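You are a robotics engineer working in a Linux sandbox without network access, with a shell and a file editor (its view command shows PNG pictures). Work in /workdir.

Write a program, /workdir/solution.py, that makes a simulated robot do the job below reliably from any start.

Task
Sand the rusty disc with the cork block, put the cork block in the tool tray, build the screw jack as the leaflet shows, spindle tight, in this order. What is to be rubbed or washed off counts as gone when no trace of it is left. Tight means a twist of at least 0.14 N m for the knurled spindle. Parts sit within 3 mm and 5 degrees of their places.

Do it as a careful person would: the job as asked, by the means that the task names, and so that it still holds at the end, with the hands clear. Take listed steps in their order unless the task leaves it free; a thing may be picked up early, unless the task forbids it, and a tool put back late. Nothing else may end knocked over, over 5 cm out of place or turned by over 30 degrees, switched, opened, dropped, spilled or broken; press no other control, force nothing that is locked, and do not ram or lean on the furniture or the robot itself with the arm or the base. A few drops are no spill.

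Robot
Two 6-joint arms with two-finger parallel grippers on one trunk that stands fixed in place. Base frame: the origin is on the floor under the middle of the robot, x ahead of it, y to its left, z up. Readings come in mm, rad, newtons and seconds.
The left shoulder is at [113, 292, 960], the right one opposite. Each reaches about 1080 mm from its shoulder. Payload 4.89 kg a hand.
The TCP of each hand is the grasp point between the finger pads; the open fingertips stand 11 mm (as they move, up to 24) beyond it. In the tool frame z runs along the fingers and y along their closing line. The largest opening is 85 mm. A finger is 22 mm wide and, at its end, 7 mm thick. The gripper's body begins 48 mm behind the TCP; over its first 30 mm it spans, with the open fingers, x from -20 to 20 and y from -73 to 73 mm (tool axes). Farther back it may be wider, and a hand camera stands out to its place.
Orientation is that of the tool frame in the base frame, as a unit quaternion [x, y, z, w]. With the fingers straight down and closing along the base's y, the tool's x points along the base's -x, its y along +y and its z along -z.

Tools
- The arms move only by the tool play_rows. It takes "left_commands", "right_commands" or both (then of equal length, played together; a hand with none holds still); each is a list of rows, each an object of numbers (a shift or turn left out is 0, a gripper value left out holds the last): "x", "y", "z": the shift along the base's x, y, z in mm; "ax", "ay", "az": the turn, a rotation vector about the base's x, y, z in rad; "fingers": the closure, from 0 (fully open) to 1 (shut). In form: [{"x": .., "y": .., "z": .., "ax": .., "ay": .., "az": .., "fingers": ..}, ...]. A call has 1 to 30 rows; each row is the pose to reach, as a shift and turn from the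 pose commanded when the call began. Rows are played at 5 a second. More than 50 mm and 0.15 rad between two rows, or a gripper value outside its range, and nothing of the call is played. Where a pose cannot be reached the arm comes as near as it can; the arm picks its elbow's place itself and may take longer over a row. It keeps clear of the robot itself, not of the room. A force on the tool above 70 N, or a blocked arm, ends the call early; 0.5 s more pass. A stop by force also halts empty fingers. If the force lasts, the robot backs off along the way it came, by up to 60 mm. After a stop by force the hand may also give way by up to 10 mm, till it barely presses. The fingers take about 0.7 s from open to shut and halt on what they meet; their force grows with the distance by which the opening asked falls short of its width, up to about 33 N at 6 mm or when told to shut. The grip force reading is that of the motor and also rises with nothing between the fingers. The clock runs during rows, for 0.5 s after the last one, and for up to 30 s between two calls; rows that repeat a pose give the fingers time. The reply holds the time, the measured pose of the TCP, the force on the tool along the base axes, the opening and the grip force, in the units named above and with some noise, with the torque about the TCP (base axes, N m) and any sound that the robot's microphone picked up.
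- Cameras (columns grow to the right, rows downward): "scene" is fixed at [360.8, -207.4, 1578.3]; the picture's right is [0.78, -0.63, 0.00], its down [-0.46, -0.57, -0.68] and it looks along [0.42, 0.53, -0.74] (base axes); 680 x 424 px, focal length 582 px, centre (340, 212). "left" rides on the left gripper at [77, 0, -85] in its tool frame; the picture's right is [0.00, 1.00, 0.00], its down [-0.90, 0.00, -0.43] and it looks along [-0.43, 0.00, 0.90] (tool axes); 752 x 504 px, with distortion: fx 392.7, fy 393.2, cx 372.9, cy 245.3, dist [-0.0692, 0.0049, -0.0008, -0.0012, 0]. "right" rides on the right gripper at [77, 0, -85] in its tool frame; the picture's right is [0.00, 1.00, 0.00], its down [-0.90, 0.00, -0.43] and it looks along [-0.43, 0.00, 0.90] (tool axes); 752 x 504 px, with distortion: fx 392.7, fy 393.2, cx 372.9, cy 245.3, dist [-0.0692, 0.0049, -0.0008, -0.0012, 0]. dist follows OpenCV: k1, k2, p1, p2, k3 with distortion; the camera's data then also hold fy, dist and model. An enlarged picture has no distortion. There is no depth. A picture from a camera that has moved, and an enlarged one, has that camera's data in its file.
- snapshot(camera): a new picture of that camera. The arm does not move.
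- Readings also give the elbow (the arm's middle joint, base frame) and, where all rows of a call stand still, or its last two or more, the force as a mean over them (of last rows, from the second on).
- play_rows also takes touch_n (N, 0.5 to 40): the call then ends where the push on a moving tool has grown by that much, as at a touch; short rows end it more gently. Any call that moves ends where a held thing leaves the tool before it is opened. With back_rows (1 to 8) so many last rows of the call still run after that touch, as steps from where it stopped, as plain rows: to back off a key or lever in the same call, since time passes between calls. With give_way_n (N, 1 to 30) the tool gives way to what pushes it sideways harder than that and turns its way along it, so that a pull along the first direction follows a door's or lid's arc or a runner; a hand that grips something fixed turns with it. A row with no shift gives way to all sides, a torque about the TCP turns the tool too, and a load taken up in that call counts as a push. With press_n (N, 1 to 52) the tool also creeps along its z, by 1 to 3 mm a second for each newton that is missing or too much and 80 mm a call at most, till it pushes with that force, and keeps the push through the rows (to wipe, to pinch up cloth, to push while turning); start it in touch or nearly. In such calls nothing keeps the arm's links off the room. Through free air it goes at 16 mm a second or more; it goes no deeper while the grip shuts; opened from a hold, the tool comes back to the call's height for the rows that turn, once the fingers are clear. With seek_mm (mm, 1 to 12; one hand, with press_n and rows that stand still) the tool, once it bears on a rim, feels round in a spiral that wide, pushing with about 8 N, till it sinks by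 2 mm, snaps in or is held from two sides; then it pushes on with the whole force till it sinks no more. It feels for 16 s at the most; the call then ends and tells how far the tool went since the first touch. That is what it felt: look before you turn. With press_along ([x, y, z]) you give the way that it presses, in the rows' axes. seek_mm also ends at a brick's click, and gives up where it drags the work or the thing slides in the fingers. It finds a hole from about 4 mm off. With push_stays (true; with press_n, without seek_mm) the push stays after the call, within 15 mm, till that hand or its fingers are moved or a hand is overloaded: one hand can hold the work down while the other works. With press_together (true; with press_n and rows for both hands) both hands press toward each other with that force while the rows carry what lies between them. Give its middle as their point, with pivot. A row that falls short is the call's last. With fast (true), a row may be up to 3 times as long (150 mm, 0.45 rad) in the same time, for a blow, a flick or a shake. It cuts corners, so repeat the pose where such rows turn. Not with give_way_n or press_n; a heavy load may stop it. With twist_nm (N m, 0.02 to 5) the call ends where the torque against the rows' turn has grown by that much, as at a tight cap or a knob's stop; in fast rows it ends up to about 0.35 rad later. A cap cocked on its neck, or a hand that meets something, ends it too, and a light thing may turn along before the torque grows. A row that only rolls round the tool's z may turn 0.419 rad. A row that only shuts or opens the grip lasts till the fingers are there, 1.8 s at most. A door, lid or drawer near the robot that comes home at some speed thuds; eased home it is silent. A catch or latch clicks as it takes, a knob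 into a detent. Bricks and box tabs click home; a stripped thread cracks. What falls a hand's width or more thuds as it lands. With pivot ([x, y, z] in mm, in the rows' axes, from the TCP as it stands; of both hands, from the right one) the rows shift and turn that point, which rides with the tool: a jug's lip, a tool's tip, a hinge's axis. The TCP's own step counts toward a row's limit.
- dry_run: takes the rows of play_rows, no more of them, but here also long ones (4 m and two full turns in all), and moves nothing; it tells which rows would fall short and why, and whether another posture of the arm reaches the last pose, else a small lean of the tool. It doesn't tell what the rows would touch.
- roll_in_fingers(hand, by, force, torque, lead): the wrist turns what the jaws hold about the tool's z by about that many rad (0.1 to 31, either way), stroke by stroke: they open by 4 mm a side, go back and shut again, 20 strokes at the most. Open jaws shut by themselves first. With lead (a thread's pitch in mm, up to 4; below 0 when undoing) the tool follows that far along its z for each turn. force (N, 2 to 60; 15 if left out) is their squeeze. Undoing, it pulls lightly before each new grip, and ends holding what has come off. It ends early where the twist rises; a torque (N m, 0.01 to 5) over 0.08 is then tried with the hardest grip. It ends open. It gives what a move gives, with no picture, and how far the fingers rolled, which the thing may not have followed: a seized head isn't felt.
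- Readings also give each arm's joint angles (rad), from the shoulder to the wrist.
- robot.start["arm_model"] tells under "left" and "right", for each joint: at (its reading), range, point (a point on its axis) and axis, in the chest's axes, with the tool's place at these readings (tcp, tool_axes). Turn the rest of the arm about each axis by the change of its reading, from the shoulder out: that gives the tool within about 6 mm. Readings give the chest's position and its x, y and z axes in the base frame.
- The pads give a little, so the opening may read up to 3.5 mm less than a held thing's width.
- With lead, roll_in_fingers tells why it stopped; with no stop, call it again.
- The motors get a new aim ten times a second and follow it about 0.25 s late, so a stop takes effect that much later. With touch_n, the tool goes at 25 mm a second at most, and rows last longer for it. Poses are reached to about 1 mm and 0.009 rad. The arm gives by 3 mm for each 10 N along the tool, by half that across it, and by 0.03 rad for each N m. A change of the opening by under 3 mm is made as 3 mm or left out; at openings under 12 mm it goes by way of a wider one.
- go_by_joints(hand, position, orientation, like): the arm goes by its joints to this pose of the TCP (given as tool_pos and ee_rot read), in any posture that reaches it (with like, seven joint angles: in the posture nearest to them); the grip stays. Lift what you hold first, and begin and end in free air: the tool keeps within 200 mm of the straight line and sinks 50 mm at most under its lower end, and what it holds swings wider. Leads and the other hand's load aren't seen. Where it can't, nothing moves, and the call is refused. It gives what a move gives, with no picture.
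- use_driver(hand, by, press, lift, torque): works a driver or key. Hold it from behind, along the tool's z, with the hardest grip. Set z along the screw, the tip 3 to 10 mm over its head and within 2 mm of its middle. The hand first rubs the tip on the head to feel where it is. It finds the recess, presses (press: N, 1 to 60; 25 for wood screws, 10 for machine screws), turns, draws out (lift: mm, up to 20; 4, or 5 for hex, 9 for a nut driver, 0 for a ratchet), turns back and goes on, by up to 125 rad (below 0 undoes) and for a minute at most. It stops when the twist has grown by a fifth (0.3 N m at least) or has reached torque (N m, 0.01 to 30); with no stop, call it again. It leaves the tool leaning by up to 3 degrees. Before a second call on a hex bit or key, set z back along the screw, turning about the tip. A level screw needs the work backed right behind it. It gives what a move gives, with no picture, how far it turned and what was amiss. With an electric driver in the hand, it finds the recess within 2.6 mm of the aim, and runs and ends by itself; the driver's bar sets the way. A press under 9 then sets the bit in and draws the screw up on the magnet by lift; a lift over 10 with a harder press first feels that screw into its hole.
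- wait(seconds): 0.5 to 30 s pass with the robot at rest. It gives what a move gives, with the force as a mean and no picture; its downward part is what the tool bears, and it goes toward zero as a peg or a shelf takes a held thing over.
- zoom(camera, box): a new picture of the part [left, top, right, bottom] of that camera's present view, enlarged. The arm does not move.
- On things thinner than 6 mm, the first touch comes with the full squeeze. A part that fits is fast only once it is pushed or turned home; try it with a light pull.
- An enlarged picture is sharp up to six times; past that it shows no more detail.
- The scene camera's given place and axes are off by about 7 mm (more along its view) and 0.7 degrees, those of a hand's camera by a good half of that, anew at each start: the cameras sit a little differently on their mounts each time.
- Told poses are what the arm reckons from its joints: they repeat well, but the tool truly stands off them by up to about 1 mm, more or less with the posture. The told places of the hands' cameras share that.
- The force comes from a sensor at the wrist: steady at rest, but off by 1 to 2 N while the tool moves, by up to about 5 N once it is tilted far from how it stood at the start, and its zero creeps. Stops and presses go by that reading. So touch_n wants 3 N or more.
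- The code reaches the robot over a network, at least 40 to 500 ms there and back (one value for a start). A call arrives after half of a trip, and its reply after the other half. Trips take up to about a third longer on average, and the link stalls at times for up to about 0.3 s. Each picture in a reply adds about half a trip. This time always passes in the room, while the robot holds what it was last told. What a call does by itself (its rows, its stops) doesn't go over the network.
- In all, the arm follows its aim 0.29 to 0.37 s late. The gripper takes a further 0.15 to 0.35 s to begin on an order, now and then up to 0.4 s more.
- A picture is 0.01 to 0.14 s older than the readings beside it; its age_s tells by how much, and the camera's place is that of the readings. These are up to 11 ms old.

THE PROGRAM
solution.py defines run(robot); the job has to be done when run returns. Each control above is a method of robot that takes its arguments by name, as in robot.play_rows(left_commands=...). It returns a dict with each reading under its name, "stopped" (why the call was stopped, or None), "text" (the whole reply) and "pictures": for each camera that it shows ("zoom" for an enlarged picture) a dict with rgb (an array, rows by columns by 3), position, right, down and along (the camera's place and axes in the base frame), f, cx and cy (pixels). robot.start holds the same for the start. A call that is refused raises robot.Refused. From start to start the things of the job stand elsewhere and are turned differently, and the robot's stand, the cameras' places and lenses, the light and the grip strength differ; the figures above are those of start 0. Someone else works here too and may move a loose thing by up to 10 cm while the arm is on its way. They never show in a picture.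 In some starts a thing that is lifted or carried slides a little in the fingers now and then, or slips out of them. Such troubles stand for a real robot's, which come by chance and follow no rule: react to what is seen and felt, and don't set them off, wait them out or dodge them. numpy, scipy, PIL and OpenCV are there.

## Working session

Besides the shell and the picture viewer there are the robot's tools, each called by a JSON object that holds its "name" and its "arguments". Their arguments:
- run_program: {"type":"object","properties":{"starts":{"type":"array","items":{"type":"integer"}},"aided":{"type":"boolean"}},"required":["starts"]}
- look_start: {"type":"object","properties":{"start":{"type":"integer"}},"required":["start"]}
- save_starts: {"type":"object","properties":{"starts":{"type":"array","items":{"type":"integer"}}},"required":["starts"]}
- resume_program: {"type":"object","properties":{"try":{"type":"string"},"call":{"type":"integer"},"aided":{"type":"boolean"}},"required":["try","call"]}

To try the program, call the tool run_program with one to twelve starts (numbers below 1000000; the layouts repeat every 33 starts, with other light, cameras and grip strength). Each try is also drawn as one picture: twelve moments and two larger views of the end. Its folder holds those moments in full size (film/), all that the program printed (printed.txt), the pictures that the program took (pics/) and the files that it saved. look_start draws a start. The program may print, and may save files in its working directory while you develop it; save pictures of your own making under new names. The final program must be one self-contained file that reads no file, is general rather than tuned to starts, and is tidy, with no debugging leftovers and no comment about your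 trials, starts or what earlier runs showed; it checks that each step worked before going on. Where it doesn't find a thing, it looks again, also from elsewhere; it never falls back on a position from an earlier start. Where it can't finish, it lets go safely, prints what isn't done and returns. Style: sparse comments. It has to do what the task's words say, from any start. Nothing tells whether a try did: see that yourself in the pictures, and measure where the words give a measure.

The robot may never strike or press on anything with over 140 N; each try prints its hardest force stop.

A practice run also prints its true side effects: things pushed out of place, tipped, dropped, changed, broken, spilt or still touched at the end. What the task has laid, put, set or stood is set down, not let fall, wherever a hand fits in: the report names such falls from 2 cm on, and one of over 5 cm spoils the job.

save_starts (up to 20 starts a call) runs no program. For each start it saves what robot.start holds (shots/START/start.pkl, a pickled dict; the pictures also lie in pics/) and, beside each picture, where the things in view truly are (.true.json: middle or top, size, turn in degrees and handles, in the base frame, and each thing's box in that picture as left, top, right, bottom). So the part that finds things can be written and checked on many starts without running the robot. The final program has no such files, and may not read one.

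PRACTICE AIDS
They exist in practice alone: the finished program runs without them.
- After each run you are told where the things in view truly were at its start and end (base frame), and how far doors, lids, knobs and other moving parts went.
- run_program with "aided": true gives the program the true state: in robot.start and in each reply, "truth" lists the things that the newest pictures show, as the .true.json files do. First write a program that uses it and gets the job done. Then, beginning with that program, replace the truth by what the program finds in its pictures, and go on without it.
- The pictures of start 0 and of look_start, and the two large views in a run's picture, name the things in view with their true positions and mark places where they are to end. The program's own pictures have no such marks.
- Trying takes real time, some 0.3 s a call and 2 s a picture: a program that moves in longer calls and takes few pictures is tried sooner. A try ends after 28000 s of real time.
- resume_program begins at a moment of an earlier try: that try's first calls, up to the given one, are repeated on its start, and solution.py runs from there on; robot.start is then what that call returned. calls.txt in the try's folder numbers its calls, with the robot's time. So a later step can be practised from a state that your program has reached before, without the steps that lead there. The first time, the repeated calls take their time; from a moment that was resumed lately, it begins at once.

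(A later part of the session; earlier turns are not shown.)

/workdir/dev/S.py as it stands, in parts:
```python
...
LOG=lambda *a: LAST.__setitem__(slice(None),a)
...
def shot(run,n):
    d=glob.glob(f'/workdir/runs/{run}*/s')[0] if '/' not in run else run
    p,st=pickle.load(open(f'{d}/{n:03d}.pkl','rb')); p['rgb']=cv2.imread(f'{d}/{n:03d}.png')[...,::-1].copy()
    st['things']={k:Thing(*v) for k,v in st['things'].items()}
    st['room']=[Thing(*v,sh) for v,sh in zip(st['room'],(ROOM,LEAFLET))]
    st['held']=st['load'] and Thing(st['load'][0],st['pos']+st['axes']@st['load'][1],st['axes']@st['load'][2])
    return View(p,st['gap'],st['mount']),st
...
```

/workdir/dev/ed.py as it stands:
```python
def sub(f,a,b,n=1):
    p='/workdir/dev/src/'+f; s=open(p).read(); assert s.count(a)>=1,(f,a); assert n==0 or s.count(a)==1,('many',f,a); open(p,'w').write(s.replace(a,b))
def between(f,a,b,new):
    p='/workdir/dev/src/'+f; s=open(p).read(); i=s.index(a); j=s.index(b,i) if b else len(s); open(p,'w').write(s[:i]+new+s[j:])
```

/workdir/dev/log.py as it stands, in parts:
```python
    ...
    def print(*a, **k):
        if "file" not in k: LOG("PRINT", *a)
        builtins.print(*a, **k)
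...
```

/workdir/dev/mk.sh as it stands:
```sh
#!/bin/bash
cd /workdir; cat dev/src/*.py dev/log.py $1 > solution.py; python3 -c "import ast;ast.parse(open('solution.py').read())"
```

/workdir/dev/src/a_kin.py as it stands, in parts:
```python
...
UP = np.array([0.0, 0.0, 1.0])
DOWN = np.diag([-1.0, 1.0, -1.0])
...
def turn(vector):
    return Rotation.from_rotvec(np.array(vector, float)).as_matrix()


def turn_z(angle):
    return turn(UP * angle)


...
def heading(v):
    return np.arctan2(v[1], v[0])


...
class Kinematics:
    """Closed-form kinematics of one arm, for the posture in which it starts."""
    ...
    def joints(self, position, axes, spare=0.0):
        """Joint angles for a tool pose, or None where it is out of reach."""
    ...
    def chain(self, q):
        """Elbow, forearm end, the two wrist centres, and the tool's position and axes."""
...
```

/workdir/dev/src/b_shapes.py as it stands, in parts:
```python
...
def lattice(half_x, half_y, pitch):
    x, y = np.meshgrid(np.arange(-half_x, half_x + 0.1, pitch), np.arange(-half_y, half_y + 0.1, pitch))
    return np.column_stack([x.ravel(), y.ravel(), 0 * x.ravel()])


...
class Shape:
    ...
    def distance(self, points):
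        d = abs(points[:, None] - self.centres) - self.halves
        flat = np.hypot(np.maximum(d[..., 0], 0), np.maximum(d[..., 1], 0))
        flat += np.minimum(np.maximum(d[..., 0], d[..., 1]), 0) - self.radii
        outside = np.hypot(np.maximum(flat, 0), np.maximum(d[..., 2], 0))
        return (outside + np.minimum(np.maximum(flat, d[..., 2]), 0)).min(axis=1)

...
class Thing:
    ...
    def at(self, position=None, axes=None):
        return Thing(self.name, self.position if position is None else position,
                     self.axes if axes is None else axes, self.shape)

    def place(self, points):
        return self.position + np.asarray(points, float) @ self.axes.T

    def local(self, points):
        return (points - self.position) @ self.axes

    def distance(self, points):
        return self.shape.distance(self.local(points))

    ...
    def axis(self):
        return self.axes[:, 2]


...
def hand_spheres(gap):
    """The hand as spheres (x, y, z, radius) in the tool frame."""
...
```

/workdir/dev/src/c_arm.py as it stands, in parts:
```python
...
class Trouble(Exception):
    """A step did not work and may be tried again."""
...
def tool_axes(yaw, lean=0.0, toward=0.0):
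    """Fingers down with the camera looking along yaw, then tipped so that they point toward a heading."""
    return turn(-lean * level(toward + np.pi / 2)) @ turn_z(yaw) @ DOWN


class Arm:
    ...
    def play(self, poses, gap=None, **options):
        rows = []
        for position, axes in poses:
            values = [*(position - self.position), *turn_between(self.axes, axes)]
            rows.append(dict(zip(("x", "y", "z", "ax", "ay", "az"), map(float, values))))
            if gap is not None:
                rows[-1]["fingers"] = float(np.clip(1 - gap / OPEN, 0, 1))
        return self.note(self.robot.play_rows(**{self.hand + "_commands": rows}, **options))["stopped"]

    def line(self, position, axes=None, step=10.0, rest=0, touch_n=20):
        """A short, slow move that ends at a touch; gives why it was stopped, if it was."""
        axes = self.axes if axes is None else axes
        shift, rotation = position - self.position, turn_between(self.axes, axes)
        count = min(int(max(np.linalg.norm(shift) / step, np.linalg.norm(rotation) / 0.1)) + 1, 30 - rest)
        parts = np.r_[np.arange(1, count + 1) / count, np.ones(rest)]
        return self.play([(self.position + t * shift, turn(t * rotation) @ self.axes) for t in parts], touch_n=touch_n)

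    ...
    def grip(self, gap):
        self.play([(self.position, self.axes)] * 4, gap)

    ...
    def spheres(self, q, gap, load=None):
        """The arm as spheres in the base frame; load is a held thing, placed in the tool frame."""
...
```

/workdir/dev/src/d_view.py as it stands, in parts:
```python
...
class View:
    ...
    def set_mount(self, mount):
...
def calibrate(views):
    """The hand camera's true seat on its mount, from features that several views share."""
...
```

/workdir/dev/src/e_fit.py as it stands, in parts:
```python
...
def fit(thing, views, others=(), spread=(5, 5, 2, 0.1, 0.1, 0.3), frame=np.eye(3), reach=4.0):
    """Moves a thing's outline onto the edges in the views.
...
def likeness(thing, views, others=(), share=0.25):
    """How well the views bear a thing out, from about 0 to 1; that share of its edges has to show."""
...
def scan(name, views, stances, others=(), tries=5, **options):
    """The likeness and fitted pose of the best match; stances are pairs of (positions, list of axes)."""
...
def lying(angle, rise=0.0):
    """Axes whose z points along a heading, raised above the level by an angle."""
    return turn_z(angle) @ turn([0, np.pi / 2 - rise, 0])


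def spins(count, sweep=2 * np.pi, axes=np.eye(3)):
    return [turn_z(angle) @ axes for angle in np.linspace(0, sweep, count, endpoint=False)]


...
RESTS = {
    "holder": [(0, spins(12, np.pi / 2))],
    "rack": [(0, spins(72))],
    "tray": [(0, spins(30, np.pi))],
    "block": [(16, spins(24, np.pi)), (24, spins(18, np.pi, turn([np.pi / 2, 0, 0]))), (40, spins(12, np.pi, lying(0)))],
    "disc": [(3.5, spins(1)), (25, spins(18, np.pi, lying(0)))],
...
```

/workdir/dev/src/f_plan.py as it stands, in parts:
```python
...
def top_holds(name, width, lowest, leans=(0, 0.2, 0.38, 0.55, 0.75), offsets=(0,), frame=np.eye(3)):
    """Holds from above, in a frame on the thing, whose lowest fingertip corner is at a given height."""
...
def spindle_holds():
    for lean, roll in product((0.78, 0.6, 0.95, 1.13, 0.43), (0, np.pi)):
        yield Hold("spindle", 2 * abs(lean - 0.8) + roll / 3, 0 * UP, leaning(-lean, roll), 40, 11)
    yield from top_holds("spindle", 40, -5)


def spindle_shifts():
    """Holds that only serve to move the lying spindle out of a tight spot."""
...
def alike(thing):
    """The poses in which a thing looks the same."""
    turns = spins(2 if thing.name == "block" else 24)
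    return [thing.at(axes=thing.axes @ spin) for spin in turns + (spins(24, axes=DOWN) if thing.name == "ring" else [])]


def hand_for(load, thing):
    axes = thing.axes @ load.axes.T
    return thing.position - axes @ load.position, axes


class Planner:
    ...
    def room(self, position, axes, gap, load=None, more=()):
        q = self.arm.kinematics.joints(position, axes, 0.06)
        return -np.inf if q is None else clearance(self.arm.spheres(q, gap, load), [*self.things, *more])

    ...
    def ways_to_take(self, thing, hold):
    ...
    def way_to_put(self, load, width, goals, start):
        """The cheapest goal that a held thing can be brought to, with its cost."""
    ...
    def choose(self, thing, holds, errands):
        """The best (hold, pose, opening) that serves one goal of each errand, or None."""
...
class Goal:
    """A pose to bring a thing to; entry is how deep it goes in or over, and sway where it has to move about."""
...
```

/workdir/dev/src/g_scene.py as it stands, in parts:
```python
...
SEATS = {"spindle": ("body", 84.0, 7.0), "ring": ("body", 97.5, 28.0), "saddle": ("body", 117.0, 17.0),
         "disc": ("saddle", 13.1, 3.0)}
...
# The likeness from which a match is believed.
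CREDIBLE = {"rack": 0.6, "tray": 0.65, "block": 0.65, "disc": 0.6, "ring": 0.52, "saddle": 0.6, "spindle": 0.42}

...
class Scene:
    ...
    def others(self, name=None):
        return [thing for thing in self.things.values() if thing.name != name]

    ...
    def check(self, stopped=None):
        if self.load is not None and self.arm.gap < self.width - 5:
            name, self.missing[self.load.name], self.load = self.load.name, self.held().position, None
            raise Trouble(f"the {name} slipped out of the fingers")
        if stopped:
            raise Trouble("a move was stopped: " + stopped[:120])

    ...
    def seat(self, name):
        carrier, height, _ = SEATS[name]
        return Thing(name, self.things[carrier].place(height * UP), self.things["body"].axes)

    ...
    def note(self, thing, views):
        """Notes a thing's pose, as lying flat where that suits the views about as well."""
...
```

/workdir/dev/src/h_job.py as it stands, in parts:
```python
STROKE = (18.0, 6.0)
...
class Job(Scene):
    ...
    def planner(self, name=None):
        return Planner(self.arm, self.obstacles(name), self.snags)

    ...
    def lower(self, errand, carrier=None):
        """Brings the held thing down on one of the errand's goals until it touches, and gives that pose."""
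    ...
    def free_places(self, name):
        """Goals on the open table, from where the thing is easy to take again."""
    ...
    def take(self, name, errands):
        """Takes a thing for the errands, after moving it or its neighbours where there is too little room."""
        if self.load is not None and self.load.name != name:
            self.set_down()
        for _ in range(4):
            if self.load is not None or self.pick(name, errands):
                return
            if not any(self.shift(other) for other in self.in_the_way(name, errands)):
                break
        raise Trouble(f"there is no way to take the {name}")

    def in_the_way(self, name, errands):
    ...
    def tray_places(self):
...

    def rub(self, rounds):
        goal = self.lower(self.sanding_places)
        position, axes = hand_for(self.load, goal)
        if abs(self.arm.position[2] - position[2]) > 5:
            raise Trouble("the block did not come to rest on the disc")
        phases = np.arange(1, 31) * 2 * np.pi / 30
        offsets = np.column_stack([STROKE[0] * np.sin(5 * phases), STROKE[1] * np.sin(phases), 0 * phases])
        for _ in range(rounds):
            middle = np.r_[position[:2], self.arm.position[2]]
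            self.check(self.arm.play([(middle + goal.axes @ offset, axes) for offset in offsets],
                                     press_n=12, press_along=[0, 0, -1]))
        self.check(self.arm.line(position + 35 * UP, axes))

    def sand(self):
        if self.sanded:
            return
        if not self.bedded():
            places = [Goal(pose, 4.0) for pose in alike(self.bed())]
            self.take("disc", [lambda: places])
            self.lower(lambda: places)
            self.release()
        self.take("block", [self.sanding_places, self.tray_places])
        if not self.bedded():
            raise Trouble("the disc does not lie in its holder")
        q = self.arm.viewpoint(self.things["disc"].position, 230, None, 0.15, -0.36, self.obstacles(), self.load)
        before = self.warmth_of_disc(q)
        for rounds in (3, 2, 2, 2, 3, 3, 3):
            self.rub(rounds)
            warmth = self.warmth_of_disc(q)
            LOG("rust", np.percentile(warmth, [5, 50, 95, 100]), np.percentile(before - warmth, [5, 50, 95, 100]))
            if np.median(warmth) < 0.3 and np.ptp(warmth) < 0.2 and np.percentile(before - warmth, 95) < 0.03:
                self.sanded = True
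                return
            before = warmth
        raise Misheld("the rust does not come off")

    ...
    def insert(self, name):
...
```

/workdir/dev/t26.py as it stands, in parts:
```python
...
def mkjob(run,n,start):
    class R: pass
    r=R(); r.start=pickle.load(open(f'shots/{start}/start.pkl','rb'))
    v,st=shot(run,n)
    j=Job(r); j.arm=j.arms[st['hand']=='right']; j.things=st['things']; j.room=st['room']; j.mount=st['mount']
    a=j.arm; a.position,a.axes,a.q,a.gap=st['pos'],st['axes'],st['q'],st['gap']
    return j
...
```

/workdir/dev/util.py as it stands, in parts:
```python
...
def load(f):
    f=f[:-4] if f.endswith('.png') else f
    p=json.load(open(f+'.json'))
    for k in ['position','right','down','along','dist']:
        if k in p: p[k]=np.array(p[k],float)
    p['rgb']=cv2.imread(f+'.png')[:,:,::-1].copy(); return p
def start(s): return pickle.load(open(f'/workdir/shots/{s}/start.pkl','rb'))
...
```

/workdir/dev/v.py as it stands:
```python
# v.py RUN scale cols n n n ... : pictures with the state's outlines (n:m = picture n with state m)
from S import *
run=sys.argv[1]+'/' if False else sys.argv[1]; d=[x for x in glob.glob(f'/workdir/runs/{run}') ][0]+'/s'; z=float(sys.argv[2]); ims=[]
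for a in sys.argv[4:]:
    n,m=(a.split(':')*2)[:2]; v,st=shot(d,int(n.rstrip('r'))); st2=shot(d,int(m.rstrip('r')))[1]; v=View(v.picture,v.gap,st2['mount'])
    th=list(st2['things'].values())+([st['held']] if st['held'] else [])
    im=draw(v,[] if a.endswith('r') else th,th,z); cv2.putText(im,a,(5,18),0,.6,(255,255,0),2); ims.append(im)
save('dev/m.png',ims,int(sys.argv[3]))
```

```bash
cd /workdir; cat > dev/t30.py <<'EOF'
import pickle, re, sys, collections, glob, json
import numpy as np
exec("".join(open(f"/workdir/dev/src/{f}").read() for f in ("a_kin.py","b_shapes.py")))
st = pickle.load(open("/workdir/shots/0/start.pkl","rb"))
K = {h: Kinematics(st["arm_model"][h], np.array(st["chest position"])) for h in ("left","right")}
D, qi = pickle.load(open(f"/workdir/runs/{sys.argv[1]}/dry.pkl","rb"))
print([c.round(0) for c in K["right"].chain(qi)[:5]], K["right"].base)
print(collections.Counter((re.search(r"\(row \d+: ([^;]*)", r).group(1) if "(row" in r else r[:30]) for h,p,r in D).most_common(12))
n=0
for h, path, r in D:
    m = re.search(r"\(row (\d+): ([^;]*)", r)
    if m:
        q = path[int(m.group(1)) - 1]; c = K[h].chain(q); n+=1
        if n<25: print(m.group(2)[-12:], q.round(2), c[2].round(0), c[4].round(0), c[5][:,2].round(2))
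EOF
python3 dev/t30.py 026_start0; python3 - <<'EOF'
import json,glob
out=[]
for s in range(33):
    T={}
    for f in glob.glob(f"/workdir/shots/{s}/pics/*.true.json"):
        d=json.load(open(f))
        for t in (d if isinstance(d,list) else d.get("things",[])):
            p=t.get("middle") or t.get("top")
            if p: T[t.get("name")]=p
    out.append(f"{s}:"+"/".join(",".join(str(round(x)) for x in T[k][:2]) if k in T else "-" for k in("rusty disc","tool tray")))
print(" ".join(out))
EOF
```

```text
[array([ -35., -415., 1374.]), array([ 356., -438., 1371.]), array([ 364., -304., 1371.]), array([ 464., -310., 1371.]), array([ 464., -310., 1129.])] [  59.9 -420.1  960. ]
[('every row is in reach', 484), ('the arm would meet the other arm', 16)]
he other arm [ 0.8   0.7   1.24  2.28  2.01 -0.02] [ 411. -131. 1143.] [ 601. -179.  969.] [ 0.52  0.08 -0.85]
he other arm [0.81 0.97 0.8  1.72 2.08 1.18] [ 472. -202. 1125.] [ 618. -184.  908.] [ 0.32  0.37 -0.87]
he other arm [ 0.78  0.79  0.98  1.7   2.   -1.51] [ 454. -159. 1178.] [ 584. -146.  952.] [ 0.25  0.35 -0.91]
he other arm [ 0.79  1.02  0.56  1.65  1.77 -0.9 ] [ 498. -208. 1178.] [ 613. -257.  948.] [ 0.18  0.09 -0.98]
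he other arm [ 0.79  0.95  0.87  2.31  2.12 -1.55] [ 474. -190. 1113.] [ 694. -234.  977.] [ 0.65  0.08 -0.75]
he other arm [0.8  0.97 0.79 1.96 1.83 1.03] [ 478. -200. 1130.] [ 624. -261.  921.] [ 0.32  0.04 -0.95]
he other arm [ 0.79  0.86  0.89  1.57  1.7  -0.34] [ 460. -179. 1171.] [ 523. -197.  917.] [-0.03  0.22 -0.98]
he other arm [ 0.78  0.82  1.09  2.26  1.95 -0.18] [ 451. -152. 1121.] [ 636. -210.  945.] [ 0.49  0.03 -0.87]
he other arm [0.79 0.74 1.11 2.31 1.59 1.29] [ 434. -145. 1165.] [ 576. -281.  993.] [ 0.33 -0.3  -0.9 ]
he other arm [ 0.79  1.01  0.54  1.74  1.94 -0.93] [ 491. -210. 1192.] [ 652. -248.  989.] [ 0.38  0.13 -0.92]
he other arm [ 0.79  0.71  0.99  1.69  1.61 -0.87] [ 435. -148. 1229.] [ 510. -211.  986.] [ 0.02  0.03 -1.  ]
he other arm [0.83 0.6  1.29 1.75 2.13 0.39] [ 372. -124. 1190.] [515. -92. 973.] [ 0.32  0.44 -0.84]
he other arm [0.83 1.   0.84 1.89 1.57 0.08] [ 461. -212. 1086.] [ 535. -295.  849.] [ 0.03 -0.04 -1.  ]
he other arm [ 0.8   1.    0.43  1.39  1.53 -1.28] [ 487. -207. 1243.] [ 542. -277.  996.] [-0.06  0.01 -1.  ]
he other arm [ 0.8   0.71  1.23  2.33  1.64 -0.29] [ 413. -134. 1141.] [ 554. -255.  956.] [ 0.31 -0.23 -0.92]
he other arm [0.75 0.72 1.14 1.67 2.24 1.45] [ 447. -127. 1163.] [593. -59. 957.] [ 0.31  0.56 -0.77]
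0:-/859,23 1:-/750,70 2:-/687,154 3:-/763,75 4:-/794,59 5:-/794,167 6:-/750,57 7:-/703,107 8:-/612,-367 9:-/738,151 10:-/822,59 11:-/772,28 12:-/746,80 13:-/949,6 14:-/760,13 15:-/825,148 16:-/677,95 17:-/538,-535 18:-/699,45 19:-/763,105 20:-/852,113 21:-/775,18 22:-/703,152 23:-/743,118 24:-/825,9 25:-/783,9 26:-/727,24 27:-/713,115 28:-/760,54 29:-/790,72 30:-/807,80 31:-/779,76 32:-/833,30
```

```bash
cd /workdir; cat dev/t26.py | head -40; cat dev/t17.py | head -40
```

```text
import sys; sys.path.insert(0,'dev')
from S import *
def mkjob(run,n,start):
    class R: pass
    r=R(); r.start=pickle.load(open(f'shots/{start}/start.pkl','rb'))
    v,st=shot(run,n)
    j=Job(r); j.arm=j.arms[st['hand']=='right']; j.things=st['things']; j.room=st['room']; j.mount=st['mount']
    a=j.arm; a.position,a.axes,a.q,a.gap=st['pos'],st['axes'],st['q'],st['gap']
    return j
if __name__=='__main__':
    j=mkjob('020_start12',61,12)
    j.things['disc']=Thing('disc',[683.2,231.5,764.8],lying(heading([-.5,-.87])))
    seat=j.seat('disc'); goals=[Goal(p,3) for p in alike(seat.at(seat.position+3.2*UP))]
    hold,pose,gap=j.planner('disc').choose(j.things['disc'],HOLDS['disc'],[goals])
    pos,axes=hand_for(hold.load,pose)
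    q=j.arm.kinematics.joints(pos-STANDOFF*axes[:,2],axes)
    print(hold.cost,gap,pos,axes,q,j.arm.q)
    for t in j.obstacles(): print(t.name,clearance(j.arm.spheres(q,gap),[t]),clearance(j.arm.spheres(j.arm.q,gap),[t]))
    goal=q; self=j.arm
    for rise in (0.0, 0.04, 0.08, 0.13, 0.2, 0.3):
            lift = np.array([0, -rise, 0, -rise, 0, 0])
            marks = np.array([self.q, self.q + lift, goal + lift, goal])
            lengths = abs(np.diff(marks, axis=0)) @ [900, 900, 600, 340, 240, 100] + 1e-6
            along = np.r_[0, np.cumsum(lengths)]
            stations = np.linspace(0, along[-1], int(along[-1] / 3) + 2)
            path = np.column_stack([np.interp(stations, along, joint) for joint in marks.T])
            print(rise,[min((round(clearance(self.spheres(q,gap),[t])),t.name[:4]) for t in j.obstacles()) for q in path[::len(path)//14]])
from S import *
d='/workdir/runs/016_start13/s'
class R:
    def __init__(s,st): s.start=st
J=Job(R(start(13))); st=shot(d,112)[1]; J.things=st['things']; J.room=st['room']
for name,h0,ax in (('block',16,DOWN),('block',24,turn([np.pi/2,0,0])),('block',40,lying(1)),('saddle',14,DOWN),('saddle',19.7,lying(1,.71)),('saddle',29,lying(2)),('ring',16,lying(1)),('ring',16,lying(4)),('spindle',31,np.eye(3))):
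    old=J.things[name]; J.things[name]=Thing(name,J.room[0].place([-130,-30,h0]),ax); print(name)
    if name!='block': J.things['block']=J.tray_places()[0].pose
    for i in range(4):
        er=[J.tray_places(),J.sanding_places()] if name=='block' else [[Goal(p,SEATS[name][2]) for p in alike(J.seat(name).at(J.seat(name).position+15*UP*(name=='spindle')))]]
        t0=time.time(); p=J.planner(name).choose(J.things[name],HOLDS[name],er)
        if p: print('  direct',p and hand_for(p[0].load,p[1])[1][:,2]); break
        pl=J.free_places(name); p=J.planner(name).choose(J.things[name],SHIFTS[name],[pl])
        if not p: print('  FAIL'); break
        h,pose,gap=p
        c,g=J.planner(name).way_to_put(h.load,h.width,pl,J.arm.q); print('  ',hand_for(h.load,pose)[1][:,2],hand_for(h.load,g.pose)[1][:,2],c,g.pose.position,g.pose.axes[2],time.time()-t0); J.things[name]=g.pose
        if name=='saddle' and abs(g.pose.axis[2]-.36)<.05: J.things[name]=Thing(name,g.pose.position-6*UP,lying(heading(g.pose.axis),.71))
    J.things[name]=old
```

```bash
cd /workdir; python3 dev/v.py 023_start100 0.6 2 173 180
```

```text
(no output)
```

View /workdir/dev/m.png

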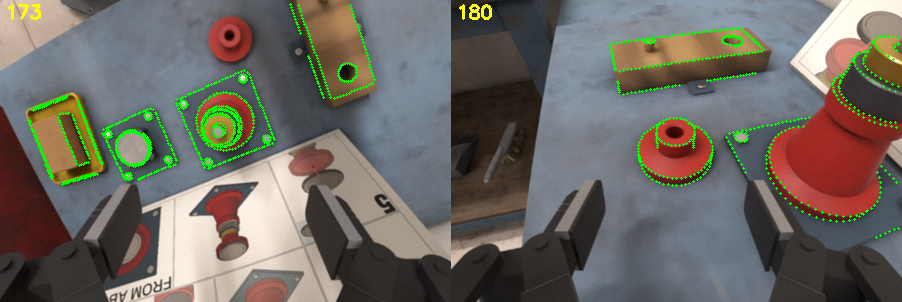

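```bash
cd /workdir/dev; python3 - <<'EOF'
from ed import *
between('f_plan.py', 'STEEP = (0.55', 'STANDOFF = 70.0', '''LEANS = (0, 0.3, 0.55, 0.75, 0.95, 1.15)
SIDEWAYS = turn([np.pi / 2, 0, 0])
HOLDS = {
    "block": [*top_holds("block", 48, -2, offsets=(0, 12, -12, 24, -24))],
    "disc": [*top_holds("disc", 50, -1.5)],
    "ring": [*top_holds("ring", 32, -3)],
    "saddle": [*top_holds("saddle", 58, -3)],
    "spindle": [*spindle_holds()],
}
OVERTURNED = {name: [*top_holds(name, width, lowest, LEANS, frame=DOWN)]
              for name, width, lowest in (("block", 48, -5), ("disc", 50, -1.5), ("saddle", 58, -12))}
ON_SIDE = [hold for frame in (SIDEWAYS, SIDEWAYS.T) for hold in top_holds("block", 32, -5, LEANS, frame=frame)]
SHIFTS = {
    "block": [*top_holds("block", 48, -5, LEANS), *OVERTURNED["block"], *ON_SIDE],
    "disc": HOLDS["disc"] + OVERTURNED["disc"],
    "ring": HOLDS["ring"],
    "saddle": HOLDS["saddle"] + OVERTURNED["saddle"],
    "spindle": [*spindle_shifts(), *top_holds("spindle", 40, -5)],
}

# How a thing may be left on the table: its height, axes and cost, and the holds that are to take it next.
LAYS = {
    "block": [(16, np.eye(3), 0, HOLDS["block"][:1]), (40, lying(0), 6, [*top_holds("block", 48, -5, [0.75])]),
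              (16, DOWN, 14, OVERTURNED["block"][-4:]), (24, SIDEWAYS, 14, ON_SIDE), (24, SIDEWAYS.T, 14, ON_SIDE)],
    "disc": [(3.5, np.eye(3), 0, HOLDS["disc"][:1]), (25, lying(0), 6, HOLDS["disc"][-2:]),
             (3.5, DOWN, 14, OVERTURNED["disc"][-4:])],
    "ring": [(5.5, np.eye(3), 0, HOLDS["ring"][:1])],
    "saddle": [(14, np.eye(3), 0, HOLDS["saddle"][:1]), (25.8, lying(0, 0.37), 6, HOLDS["saddle"][-2:]),
               (14, DOWN, 14, OVERTURNED["saddle"][-4:])],
    "spindle": [(20, lying(0), 0, HOLDS["spindle"][:1]), (31, np.eye(3), 8, SHIFTS["spindle"][8:9])],
}
''')
EOF
grep -n "STANDOFF = " src/f_plan.py; cat ed.py; cd ..; dev/mk.sh; cat > dev/t31.py <<'EOF'
import sys; sys.path.insert(0,'/workdir/dev')
from t26 import *
J=mkjob('023_start100',180,1); J.arm.q=J.arm.kinematics.joints(np.array([720,360,900.]),tool_axes(0))
rng=np.random.default_rng(int(sys.argv[1]))
def trial(name,thing):
    old=J.things.get(name); J.things[name]=thing; out=[]; t0=time.time()
    for i in range(4):
        er=[J.tray_places()] if name=='block' else [[Goal(p,SEATS[name][2]) for p in alike(J.seat(name).at(J.seat(name).position+15*UP*(name=='spindle')))]]
        p=J.planner(name).choose(J.things[name],HOLDS[name],er)
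        if p: out.append('direct'); break
        pl=J.free_places(name); p=J.planner(name).choose(J.things[name],SHIFTS[name],[pl])
        if not p: out.append('FAIL'); break
        h,pose,gap=p
        c,g=J.planner(name).way_to_put(h.load,h.width,pl,J.arm.q); J.things[name]=g.pose
        out.append(f"{hand_for(h.load,pose)[1][2,2]:.2f}->{g.pose.axis[2]:.2f}({c:.1f})")
        if name=='saddle' and abs(g.pose.axis[2]-.36)<.05: J.things[name]=Thing(name,g.pose.position-6*UP,lying(heading(g.pose.axis),.71))
    J.things[name]=old
    print(name,J.room[0].local(thing.position).round(),thing.axis[2].round(2),out,f"{time.time()-t0:.0f}s",flush=True)
if sys.argv[1]=='0': trial('saddle',J.things['saddle'])
sad=J.things['saddle']
for k in range(10):
    name,h0,ax=[('saddle',14,DOWN),('disc',3.5,DOWN),('block',16,DOWN),('block',24,SIDEWAYS),('saddle',19.7,lying(0,.71))][k%5]
    J.things['saddle']=sad if name=='saddle' else J.seat('saddle')
    while True:
        t=Thing(name,J.room[0].place([rng.uniform(-150,40),rng.uniform(-200,300),h0]),turn_z(rng.uniform(0,6.3))@ax)
        if min(o.distance(t.place(t.shape.edges[:,:3])).min() for o in J.others(name)+J.room[1:])>3: break
    trial(name,t)
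EOF
(python3 dev/t31.py 0 > /tmp/a0 & python3 dev/t31.py 1 > /tmp/a1; wait); cat /tmp/a0 /tmp/a1
```

```text
70:STANDOFF = 70.0
def sub(f,a,b,n=1):
    p='/workdir/dev/src/'+f; s=open(p).read(); assert s.count(a)>=1,(f,a); assert n==0 or s.count(a)==1,('many',f,a); open(p,'w').write(s.replace(a,b))
def between(f,a,b,new):
    p='/workdir/dev/src/'+f; s=open(p).read(); i=s.index(a); j=s.index(b,i) if b else len(s); open(p,'w').write(s[:i]+new+s[j:])
saddle [-100.   49.   13.] -1.0 ['-1.00->-1.00(14.1)', '-1.00->-1.00(14.1)', '-1.00->-1.00(14.1)', '-1.00->-1.00(14.1)'] 12s
saddle [-93.  11.  14.] -1.0 ['-1.00->-1.00(14.2)', '-1.00->-1.00(14.1)', '-1.00->-1.00(14.1)', '-1.00->-1.00(14.1)'] 12s
disc [-82.  86.   3.] -1.0 ['-0.73->0.00(6.3)', 'direct'] 4s
block [-112.  271.   16.] -1.0 ['-0.85->0.00(6.5)', 'direct'] 3s
block [-130.  115.   24.] 0.0 ['FAIL'] 3s
saddle [-66. 277.  20.] 0.65 ['direct'] 0s
saddle [ 26. 284.  14.] -1.0 ['-1.00->-1.00(14.2)', '-1.00->-1.00(14.1)', '-1.00->-1.00(14.1)', '-1.00->-1.00(14.1)'] 12s
disc [ 14. 291.   4.] -1.0 ['-0.73->0.00(6.4)', 'direct'] 4s
block [-122.  286.   16.] -1.0 ['-0.85->0.00(6.5)', 'direct'] 3s
block [  2. 262.  24.] 0.0 ['-0.85->0.00(6.5)', 'direct'] 3s
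saddle [-95.  93.  20.] 0.65 ['direct'] 0s
saddle [-53. 275.  14.] -1.0 ['-1.00->-1.00(14.1)', '-1.00->-1.00(14.1)', '-1.00->-1.00(14.1)', '-1.00->-1.00(14.1)'] 11s
disc [-111.  -69.    3.] -1.0 ['-0.73->0.00(6.3)', 'direct'] 4s
block [-142.   64.   16.] -1.0 ['-1.00->-1.00(14.1)', '-0.85->0.00(6.3)', 'direct'] 6s
block [ 14. 238.  24.] 0.0 ['-1.00->0.00(14.2)', '-1.00->0.00(14.1)', '-1.00->0.00(14.1)', '-1.00->0.00(14.1)'] 11s
saddle [  7. 243.  20.] 0.65 ['direct'] 0s
saddle [-119.  -12.   14.] -1.0 ['-1.00->-1.00(14.1)', '-0.41->0.36(6.2)', 'direct'] 6s
disc [-149.  -69.    4.] -1.0 ['-0.73->0.00(6.2)', 'direct'] 4s
block [-85.  72.  16.] -1.0 ['-0.85->0.00(6.4)', 'direct'] 3s
block [-136.  -71.   24.] 0.0 ['-0.85->0.00(6.2)', 'direct'] 3s
saddle [-81.  24.  20.] 0.65 ['direct'] 0s
```

```bash
cd /workdir; cat > dev/t32.py <<'EOF'
import sys; sys.path.insert(0,'/workdir/dev')
from t26 import *
J=mkjob('023_start100',180,1); J.arm.q=J.arm.kinematics.joints(np.array([720,360,900.]),tool_axes(0))
name='saddle'
pl=J.free_places(name)
import collections
print(collections.Counter((round(g.pose.axis[2],2)) for g in pl))
print({tuple(J.room[0].local(g.pose.position).round()[:2]) for g in pl if g.pose.axis[2]<-.9})
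print({tuple(J.room[0].local(g.pose.position).round()[:2]) for g in pl if abs(g.pose.axis[2])<.9})
P=J.planner(name)
for h in OVERTURNED[name]:
    t=Thing(name,J.room[0].place([-130,-60,14]),DOWN)
    ways=list(P.ways_to_take(t,h))
    c,g=P.way_to_put(h.load,h.width,[g for g in pl if g.pose.axis[2]>-.9],J.arm.q)
    sp=hand_spheres(58); 
    pos,ax=hand_for(h.load,t); w=np.column_stack([pos+sp[:,:3]@ax.T,sp[:,3]])
    g0=Thing(name,J.room[0].place([-130,-60,25.8]),lying(0,.37)); pos,ax2=hand_for(h.load,g0); w2=np.column_stack([pos+sp[:,:3]@ax2.T,sp[:,3]])
    print(round(h.cost,1),h.load.axes[2].round(2),len(ways),min([w[0] for w in ways],default=0),c,'table',(w[:,2]-w[:,3]).min()-J.room[0].position[2], ax2[2,2].round(2),(w2[:,2]-w2[:,3]).min()-J.room[0].position[2])
EOF
python3 dev/t32.py
```

```text
Counter({np.float64(1.0): 80, np.float64(0.36): 80, np.float64(-1.0): 80})
{(np.float64(-135.0), np.float64(-5.0)), (np.float64(-135.0), np.float64(20.0)), (np.float64(-135.0), np.float64(-80.0)), (np.float64(-135.0), np.float64(45.0)), (np.float64(-135.0), np.float64(-55.0)), (np.float64(-135.0), np.float64(70.0)), (np.float64(-135.0), np.float64(-30.0))}
{(np.float64(-135.0), np.float64(-5.0)), (np.float64(-135.0), np.float64(-105.0)), (np.float64(-135.0), np.float64(20.0)), (np.float64(-135.0), np.float64(-80.0)), (np.float64(-135.0), np.float64(45.0)), (np.float64(-135.0), np.float64(-55.0)), (np.float64(-135.0), np.float64(70.0)), (np.float64(-135.0), np.float64(-30.0))}
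0.0 [0. 0. 1.] 23 0.03713236956964346 inf table 2.0208401755005525 0.36 -113.85516327799803
1.2 [0.3  0.   0.96] 23 0.033729721401441336 inf table 2.2940286267246393 0.07 -90.23270842590932
1.2 [-0.3   0.    0.96] 21 0.08136605956457964 inf table 2.2940286267246393 0.62 -155.29033833464473
2.2 [0.52 0.   0.85] 23 0.05118734670322853 inf table 2.469789665460894 -0.18 -61.021859545420625
2.2 [-0.52  0.    0.85] 20 0.11978895418727926 inf table 2.469789665460894 0.8 -194.41415912758157
3.0 [0.68 0.   0.73] 17 0.06445055854276191 inf table 2.568323369960808 -0.37 -34.897979210613585
3.0 [-0.68  0.    0.73] 12 0.12556818311853135 inf table 2.568323369960808 0.9 -217.68901229389644
3.8 [0.81 0.   0.58] 6 0.297683717918802 inf table 2.625097225021932 -0.55 -7.146693721229894
3.8 [-0.81  0.    0.58] 0 0 inf table -9.950557184056947 0.97 -233.10665167177797
4.6 [0.91 0.   0.41] 0 0 6.266204179078938 table 2.63784783620315 -0.7 12.285698507102666
4.6 [-0.91  0.    0.41] 0 0 inf table -37.73776766485412 1.0 -240.47987093188385
```

```bash
cd /workdir/dev; python3 - <<'EOF'
from ed import *
between('f_plan.py', 'OVERTURNED = {', 'STANDOFF = 70.0', '''OVERTURNED = {name: [*top_holds(name, width, lowest, LEANS, frame=DOWN)]
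              for name, width, lowest in (("block", 48, -5), ("disc", 50, -1.5), ("saddle", 58, -12))}
ON_SIDE = [[*top_holds("block", 32, -5, LEANS, frame=frame)] for frame in (SIDEWAYS, SIDEWAYS.T)]
SHIFTS = {
    "block": [*top_holds("block", 48, -5, LEANS), *OVERTURNED["block"], *ON_SIDE[0], *ON_SIDE[1]],
    "disc": HOLDS["disc"] + OVERTURNED["disc"],
    "ring": HOLDS["ring"],
    "saddle": HOLDS["saddle"] + OVERTURNED["saddle"],
    "spindle": [*spindle_shifts(), *top_holds("spindle", 40, -5)],
}

# How a thing may be left on the table: its height, axes and cost, and the holds that are to take it next.
# One that lies the wrong way up is turned over by way of its edge, or first moved to where there is room for that.
LAYS = {
    "block": [(16, np.eye(3), 0, HOLDS["block"][:1]), (40, lying(0), 6, SHIFTS["block"][5:7]),
              (16, DOWN, 14, OVERTURNED["block"][5:6]),
              (24, SIDEWAYS.T, 14, ON_SIDE[0][5:6]), (24, SIDEWAYS, 14, ON_SIDE[1][5:6])],
    "disc": [(3.5, np.eye(3), 0, HOLDS["disc"][:1]), (25, lying(0), 6, HOLDS["disc"][-2:]),
             (3.5, DOWN, 14, OVERTURNED["disc"][5:6])],
    "ring": [(5.5, np.eye(3), 0, HOLDS["ring"][:1])],
    "saddle": [(14, np.eye(3), 0, HOLDS["saddle"][:1]), (25.8, lying(0, 0.37), 6, HOLDS["saddle"][-2:]),
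               (28.2, lying(0, 0.15), 7, HOLDS["saddle"][-2:]), (14, DOWN, 14, OVERTURNED["saddle"][7:8])],
    "spindle": [(20, lying(0), 0, HOLDS["spindle"][:1]), (31, np.eye(3), 8, SHIFTS["spindle"][8:9])],
}
''')
EOF
cd ..; dev/mk.sh; sed -i 's/abs(g.pose.axis\[2\]-.36)<.05/abs(g.pose.axis[2]-.26)<.15/; s/g.pose.position-6\*UP/np.r_[g.pose.position[:2],J.room[0].position[2]+19.7]/' dev/t31.py
(python3 dev/t31.py 0 > /tmp/a0 & python3 dev/t31.py 1 > /tmp/a1; wait); cat /tmp/a0 /tmp/a1
```

```text
saddle [-100.   49.   13.] -1.0 ['-0.58->0.15(7.2)', 'direct'] 4s
saddle [-93.  11.  14.] -1.0 ['-0.58->0.15(7.3)', 'direct'] 4s
disc [-82.  86.   3.] -1.0 ['-0.73->0.00(6.3)', 'direct'] 4s
block [-112.  271.   16.] -1.0 ['-0.85->0.00(6.5)', 'direct'] 3s
block [-130.  115.   24.] 0.0 ['FAIL'] 2s
saddle [-66. 277.  20.] 0.65 ['direct'] 0s
saddle [ 26. 284.  14.] -1.0 ['-0.58->0.15(7.4)', 'direct'] 5s
disc [ 14. 291.   4.] -1.0 ['-0.73->0.00(6.4)', 'direct'] 4s
block [-122.  286.   16.] -1.0 ['-0.85->0.00(6.5)', 'direct'] 3s
block [  2. 262.  24.] 0.0 ['-0.85->0.00(6.5)', 'direct'] 3s
saddle [-95.  93.  20.] 0.65 ['direct'] 0s
saddle [-53. 275.  14.] -1.0 ['-0.58->0.15(7.3)', 'direct'] 4s
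disc [-111.  -69.    3.] -1.0 ['-0.73->0.00(6.3)', 'direct'] 3s
block [-142.   64.   16.] -1.0 ['-1.00->-1.00(14.1)', '-0.85->0.00(6.3)', 'direct'] 5s
block [ 14. 238.  24.] 0.0 ['-1.00->0.00(14.3)', '-0.85->0.00(6.3)', 'direct'] 5s
saddle [  7. 243.  20.] 0.65 ['direct'] 0s
saddle [-119.  -12.   14.] -1.0 ['-0.58->0.15(7.2)', 'direct'] 4s
disc [-149.  -69.    4.] -1.0 ['-0.73->0.00(6.2)', 'direct'] 4s
block [-85.  72.  16.] -1.0 ['-0.85->0.00(6.4)', 'direct'] 3s
block [-136.  -71.   24.] 0.0 ['-0.85->0.00(6.2)', 'direct'] 3s
saddle [-81.  24.  20.] 0.65 ['direct'] 0s
```

```bash
cd /workdir; for d in runs/019* runs/023*; do echo -n "$(basename $d) $(grep -m1 'pick block' $d/log.txt | awk '{print $5}') "; grep "press_n': 12" $d/trace.txt | sed -E 's/.*cpu [0-9]+ [0-9.]+ \[[^,]*, [^,]*, ([0-9.]+)\].* ([0-9.]+) *$/\1/' | tr '\n' ' ' | cut -c1-120; echo; done; grep -E "rust|pick block|inhand block" runs/023_start107/log.txt | head -20 | cut -c1-150; grep -E "rust" runs/023_start102/log.txt
```

```text
019_start11 0.00 799.0 798.6 798.2 797.9 797.4 

019_start12 0.00 799.0 798.0 797.1 796.4 795.5 

019_start14 0.00 796.1 794.2 792.1 791.0 789.5 

019_start15 0.00 797.1 797.0 796.6 796.3 796.1 

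019_start17 0.80 801.2 800.9 800.5 799.9 799.5 

019_start19 0.00 799.4 798.3 797.2 795.9 794.3 

019_start20 0.00 798.0 796.7 795.5 794.5 793.6 

019_start23 0.00 799.5 799.2 799.1 798.9 798.8 

019_start27 0.00 802.3 802.0 802.0 801.5 801.1 

019_start31 0.00 797.0 796.0 795.3 794.8 794.1 

023_start100 0.00 806.6 806.4 806.2 806.1 806.2 

023_start101 0.00 798.0 797.6 796.9 796.1 795.6 

023_start102 0.00 796.7 795.9 795.1 794.5 793.6 

023_start107 1.52 798.3 796.3 794.1 790.9 788.8 

023_start112 1.52 799.5 798.4 797.0 795.5 794.3 

023_start115 0.00 799.1 798.4 798.0 800.2 799.7 

023_start120 0.00 796.6 795.4 794.2 792.7 791.3 

023_start125 0.00 798.3 797.6 797.3 796.9 796.5 

023_start131 0.00 797.6 796.3 795.2 800.9 800.0 

023_start20 0.00 798.5 797.3 796.3 795.0 794.1 

[39] pick block cost 1.52 gap 64 z [-0.37 -0.06 -0.93] at [ 728.54 -242.2   755.41] [ 0. -0.  1.]
[47] inhand block 0.96 [0.22 0.04 0.48] [ 0.59  0.05 -0.8 ] -2.21
[51] inhand block 0.92 [0.33 0.03 0.43] [ 0.9  -0.07 -1.21] -1.98
[62] rust [0.08 0.1  0.13 0.14] [0.44 0.47 0.5  0.51]
[64] inhand block 0.83 [1.76 1.16 0.39] [ 3.33  0.18 -7.4 ] -1.76
[86] inhand block 0.25 [1.23 4.69 0.4 ] [-9.31 -0.03 -0.27] -1.82
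[54] rust [0.1  0.12 0.15 0.16] [0.44 0.47 0.51 0.52]
[66] rust [0.1  0.12 0.15 0.16] [-0.01  0.    0.01  0.01]
```

```bash
cd /workdir; grep -h "examine disc" runs/019*/log.txt runs/02[123]*/log.txt | awk '{print $4}' | sort -n | uniq -c | tr '\n' ' '; echo; grep -h "update disc" runs/019*/log.txt runs/023*/log.txt | awk '{print $4}' | sort -n | uniq -c | head -12 | tr '\n' ' '; echo; grep -B6 -A3 "no free way" runs/023_start115/log.txt runs/023_start131/log.txt | cut -c1-170 | cut -d/ -f3-; head -8 runs/023_start120/log.txt | cut -c1-150; grep -E "face" runs/023_start120/log.txt runs/023_start125/log.txt | cut -d/ -f2- | tr '\n' ' '
```

```text
      1 0.27       1 0.36       1 0.38       1 0.40       1 0.41       1 0.42       1 0.48       1 0.57       1 0.58       1 0.62       1 0.75       1 0.89       3 0.91       6 0.94       8 0.95      20 0.96      12 0.97       5 0.98 
      1 0.28       1 0.46       1 0.58       1 0.67       1 0.79       2 0.81       4 0.82       3 0.83       4 0.84       7 0.85       1 0.86       5 0.87 
log.txt-[72] done put the block in the tray
log.txt-[74] update saddle 0.90 [ 0.57 -0.7   0.  ]
log.txt-[74] update ring 0.81 [-0.11 -0.36 -0.  ]
log.txt-[74] update spindle 0.70 [ 0.72 -0.98 -0.  ]
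log.txt-[74] pick spindle cost 0.04 gap 56 z [ 0.54  0.46 -0.7 ] at [645.57 473.73 759.95] [-0.76 -0.65 -0.  ]
log.txt-[82] inhand spindle 0.73 [0.12 0.25 0.37] [ 0.52 -0.32 -0.28] 1.69
log.txt:[82] PRINT Trying again: there is no free way for the arm
log.txt-[85] inhand spindle 0.72 [0.02 0.09 0.41] [ 0.08  0.13 -0.03] 1.81
log.txt-[85] update body 0.86 [ 0.38  0.39 -0.01]
log.txt-[85] lower spindle shift [ 0.39  0.39 -0.01] z [-0.18 -0.68 -0.71]
--
log.txt-[76] done put the block in the tray
log.txt-[79] update saddle 0.91 [ 0.04 -0.36  0.  ]
log.txt-[79] update ring 0.95 [ 0.03 -0.51 -0.  ]
log.txt-[79] update spindle 0.64 [-0.27 -1.23  0.  ]
log.txt-[79] pick spindle cost 0.30 gap 56 z [-0.22 -0.59 -0.77] at [883.01 327.98 758.93] [ 0.35  0.94 -0.07]
log.txt-[87] inhand spindle 0.69 [0.49 0.3  0.15] [ 1.06 -0.17 -1.97] -0.46
log.txt:[87] PRINT Trying again: there is no free way for the arm
log.txt-[90] inhand spindle 0.65 [0.35 0.44 0.13] [ 0.53  0.4  -1.57] -0.50
log.txt-[90] update body 0.80 [0.61 0.59 0.02]
log.txt-[90] lower spindle shift [0.6  0.57 0.02] z [ 0.7   0.41 -0.58]
[9] PRINT Trying again: the disc's holder is not to be seen
[36] body 0.83 [870.04 259.28 738.95] [ 1.53 -1.64  1.41 -0.57  4.96 -3.73]
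[36] holder 0.83 [855.24 124.23 738.73] [ 1.53 -1.64  1.41 -0.57  4.96 -3.73]
[36] leaflet 0.7938061 [ 67. -40.  -0.]
[36] find rack 0.71 [815.15 429.21 738.77] [-0. -0.  1.]
[36] find tray 0.97 [777.89  18.22 738.93] [ 0. -0.  1.]
[36] find block 0.97 [768.07 142.32 754.74] [-0. -0.  1.]
[36] find saddle 0.92 [752.55 317.09 753.15] [-0.02  0.04  1.  ]
023_start120/log.txt:[209] face [0. 0. 1.] 023_start120/log.txt:[232] face [-0. -0.  1.] 023_start120/log.txt:[244] face [-0. -0.  1.] 023_start125/log.txt:[200] face [ 0. -0.  1.] 023_start125/log.txt:[212] face [ 0. -0.  1.] 
```

```bash
cd /workdir/dev; python3 - <<'EOF'
from ed import *
sub('g_scene.py', '"disc": 0.6, "ring"', '"disc": 0.7, "ring"')
sub('h_job.py', '''                break
        raise Trouble(f"there is no way to take the {name}")''', '''                break
        self.missing[name] = self.things[name].position
        raise Trouble(f"there is no way to take the {name}")''')
between('h_job.py', '    def rub(self, rounds):', '    def sand(self):', '''    def regrip(self, block):
        """Takes the block higher up while it rests on the disc, as rubbing makes it creep between the fingers."""
        tips = self.arm.spheres(self.arm.q, self.width)[:12, 2].min() - block.position[2] + 16
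        LOG("tips", tips)
        if tips < 8.5:
            self.arm.grip(self.width + 10)
            self.arm.line(self.arm.position + (15 - tips) * UP, step=3, rest=1)
            self.arm.grip(0)
            self.load = Thing("block", (block.position - self.arm.position) @ self.arm.axes, self.arm.axes.T @ block.axes)

    def rub(self, rounds):
        goal = self.lower(self.sanding_places)
        position, axes = hand_for(self.load, goal)
        if abs(self.arm.position[2] - position[2]) > 5:
            raise Trouble("the block did not come to rest on the disc")
        phases = np.arange(1, 31) * 2 * np.pi / 30
        offsets = np.column_stack([STROKE[0] * np.sin(5 * phases), STROKE[1] * np.sin(phases), 0 * phases])
        for _ in range(rounds):
            self.regrip(goal)
            middle = np.r_[position[:2], self.arm.position[2]]
            self.check(self.arm.play([(middle + goal.axes @ offset, axes) for offset in offsets],
                                     press_n=12, press_along=[0, 0, -1]))
        self.check(self.arm.line(self.arm.position + 35 * UP, axes))

''')
sub('c_arm.py', '''        return self.note(self.robot.play_rows(**{self.hand + "_commands": rows}, **options))["stopped"]
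''', '''        reply = self.note(self.robot.play_rows(**{self.hand + "_commands": rows}, **options))
        return reply["stopped"] or ("the arm cannot reach there" if "out of reach" in reply["text"] else None)
''')
EOF
cd ..; grep -l "out of reach" runs/0*/trace.txt | head; python3 dev/v.py 023_start120 0.45 4 3 5 7 9 2>&1 | tail -1; grep snapshot runs/023_start120/trace.txt | head -9 | cut -c1-40 | tr '\n' ' '
```

```text
runs/024_start100/trace.txt
[3] snapshot {'camera': 'left'} cpu 0  [5] snapshot {'camera': 'left'} cpu 0  [7] snapshot {'camera': 'left'} cpu 0  [9] snapshot {'camera': 'left'} cpu 0  [13] snapshot {'camera': 'left'} cpu 7  [15] snapshot {'camera': 'left'} cpu 7  [17] snapshot {'camera': 'left'} cpu 7  [19] snapshot {'camera': 'left'} cpu 7  [21] snapshot {'camera': 'left'} cpu 13  
```

View /workdir/dev/m.png

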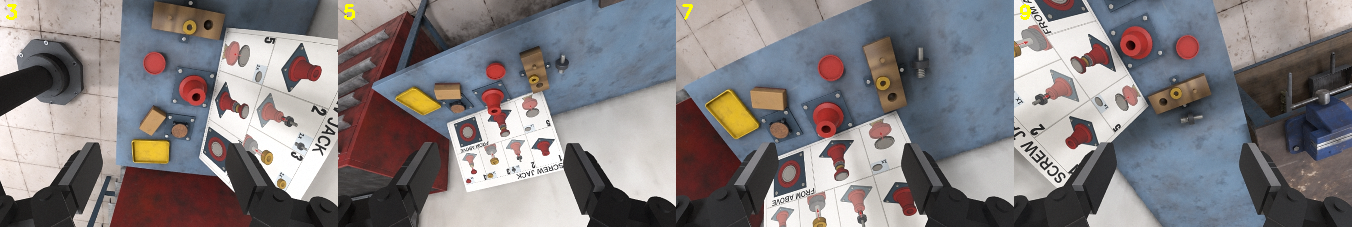

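```bash
cd /workdir; cat dev/S.py | head -30; cat > dev/t33.py <<'EOF'
import sys; sys.path.insert(0,'/workdir/dev')
from S import *
for run in sys.argv[1:]:
    import re
    ns=[int(m) for m in re.findall(r"\[(\d+)\] snapshot",open(f'/workdir/runs/{run}/trace.txt').read())][:4]
    views=[shot(run,n)[0] for n in ns]
    m=calibrate(views)
    for v in views: v.set_mount(m)
    last=shot(run,[int(m) for m in re.findall(r"\[(\d+)\] snapshot",open(f'/workdir/runs/{run}/trace.txt').read())][-1])[1]['things']
    aim=last['body'].position+[23,-31,20]
    grid = aim + lattice(360, 360, 8)
    stances = [(grid + UP * z, spins(4, np.pi / 2)) for z in range(-120, 121, 15)]
    score, body = scan("body", views, stances, spread=(10, 10, 20, 0.001, 0.001, 0.3), reach=9)
    s,h=scan("holder", views, [(body.position + lattice(240, 240, 4), RESTS["holder"][0][1])], [body])
    print(run,round(score,2),(body.position-last['body'].position).round(1),round(s,2),(h.position-last['holder'].position).round(1), round(likeness(fit(last['holder'],views,[body]),views,[body]),2),flush=True)
EOF
python3 dev/t33.py 023_start120 023_start100 023_start101
```

```text
import glob,sys,os,json,time,pickle
sys.path.insert(0,'/workdir/dev')
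for _f in sorted(glob.glob('/workdir/dev/src/*.py')): exec(compile(open(_f).read(),_f,'exec'))
import util
_vi=View.__init__
def _vi2(self,p,*a,**k):
    _vi(self,p,*a,**k); self.picture=p
View.__init__=_vi2
LAST=[]
LOG=lambda *a: LAST.__setitem__(slice(None),a)
from util import load,truth,save,start
np.set_printoptions(precision=2,suppress=True,linewidth=170)
DS={int(d.split('start')[1]):d for d in glob.glob('/workdir/runs/01[123]_start*')}
DS=dict(sorted(DS.items()))
NAMES={'block':'cork block','disc':'rusty disc','ring':'thrust ring','saddle':'jack saddle','spindle':'knurled spindle','tray':'tool tray'}
def pics(s): return [load(f) for f in sorted(glob.glob(DS[s]+'/pics/*.png')) if '/000_' not in f]
def mounts():
    f='/workdir/dev/mounts.pkl'
    return pickle.load(open(f,'rb')) if os.path.exists(f) else {}
def views(s):
    m=mounts().get(s,np.zeros(6)); return [View(p,85,m) for p in pics(s)]
def draw(view,things,others=(),z=1,box=None,mask=False):
    im=cv2.resize(view.rgb,None,fx=z,fy=z,interpolation=cv2.INTER_CUBIC)
    if mask: im=(im*(0.5+0.5*cv2.resize(view.free,None,fx=z,fy=z))[...,None]+60*(1-cv2.resize(view.free,None,fx=z,fy=z))[...,None]*[0,1,0]).astype(np.uint8)
    for t in things:
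        P=t.place(t.shape.outline(t.local(view.eye))[:,:3]); P=P[view.sees(P,[t,*others])]
        if len(P):
          for u in (view.project(P)+0.5)*z-0.5: cv2.circle(im,(int(round(u[0])),int(round(u[1]))),1,(0,255,0),-1)
    return im
def crop(view,thing,things=None,others=(),size=400,half=None):
023_start120 0.79 [0.1 0.1 1.2] 0.27 [-89.   15.4   3.7] 0.76
023_start100 0.7 [ 0.2 -0.3 -0.1] 0.8 [ 0.  -0.2 -0.9] 0.8
023_start101 0.8 [ 0.1 -1.  -0.9] 0.82 [ 0.4 -0.1 -0.3] 0.82
```

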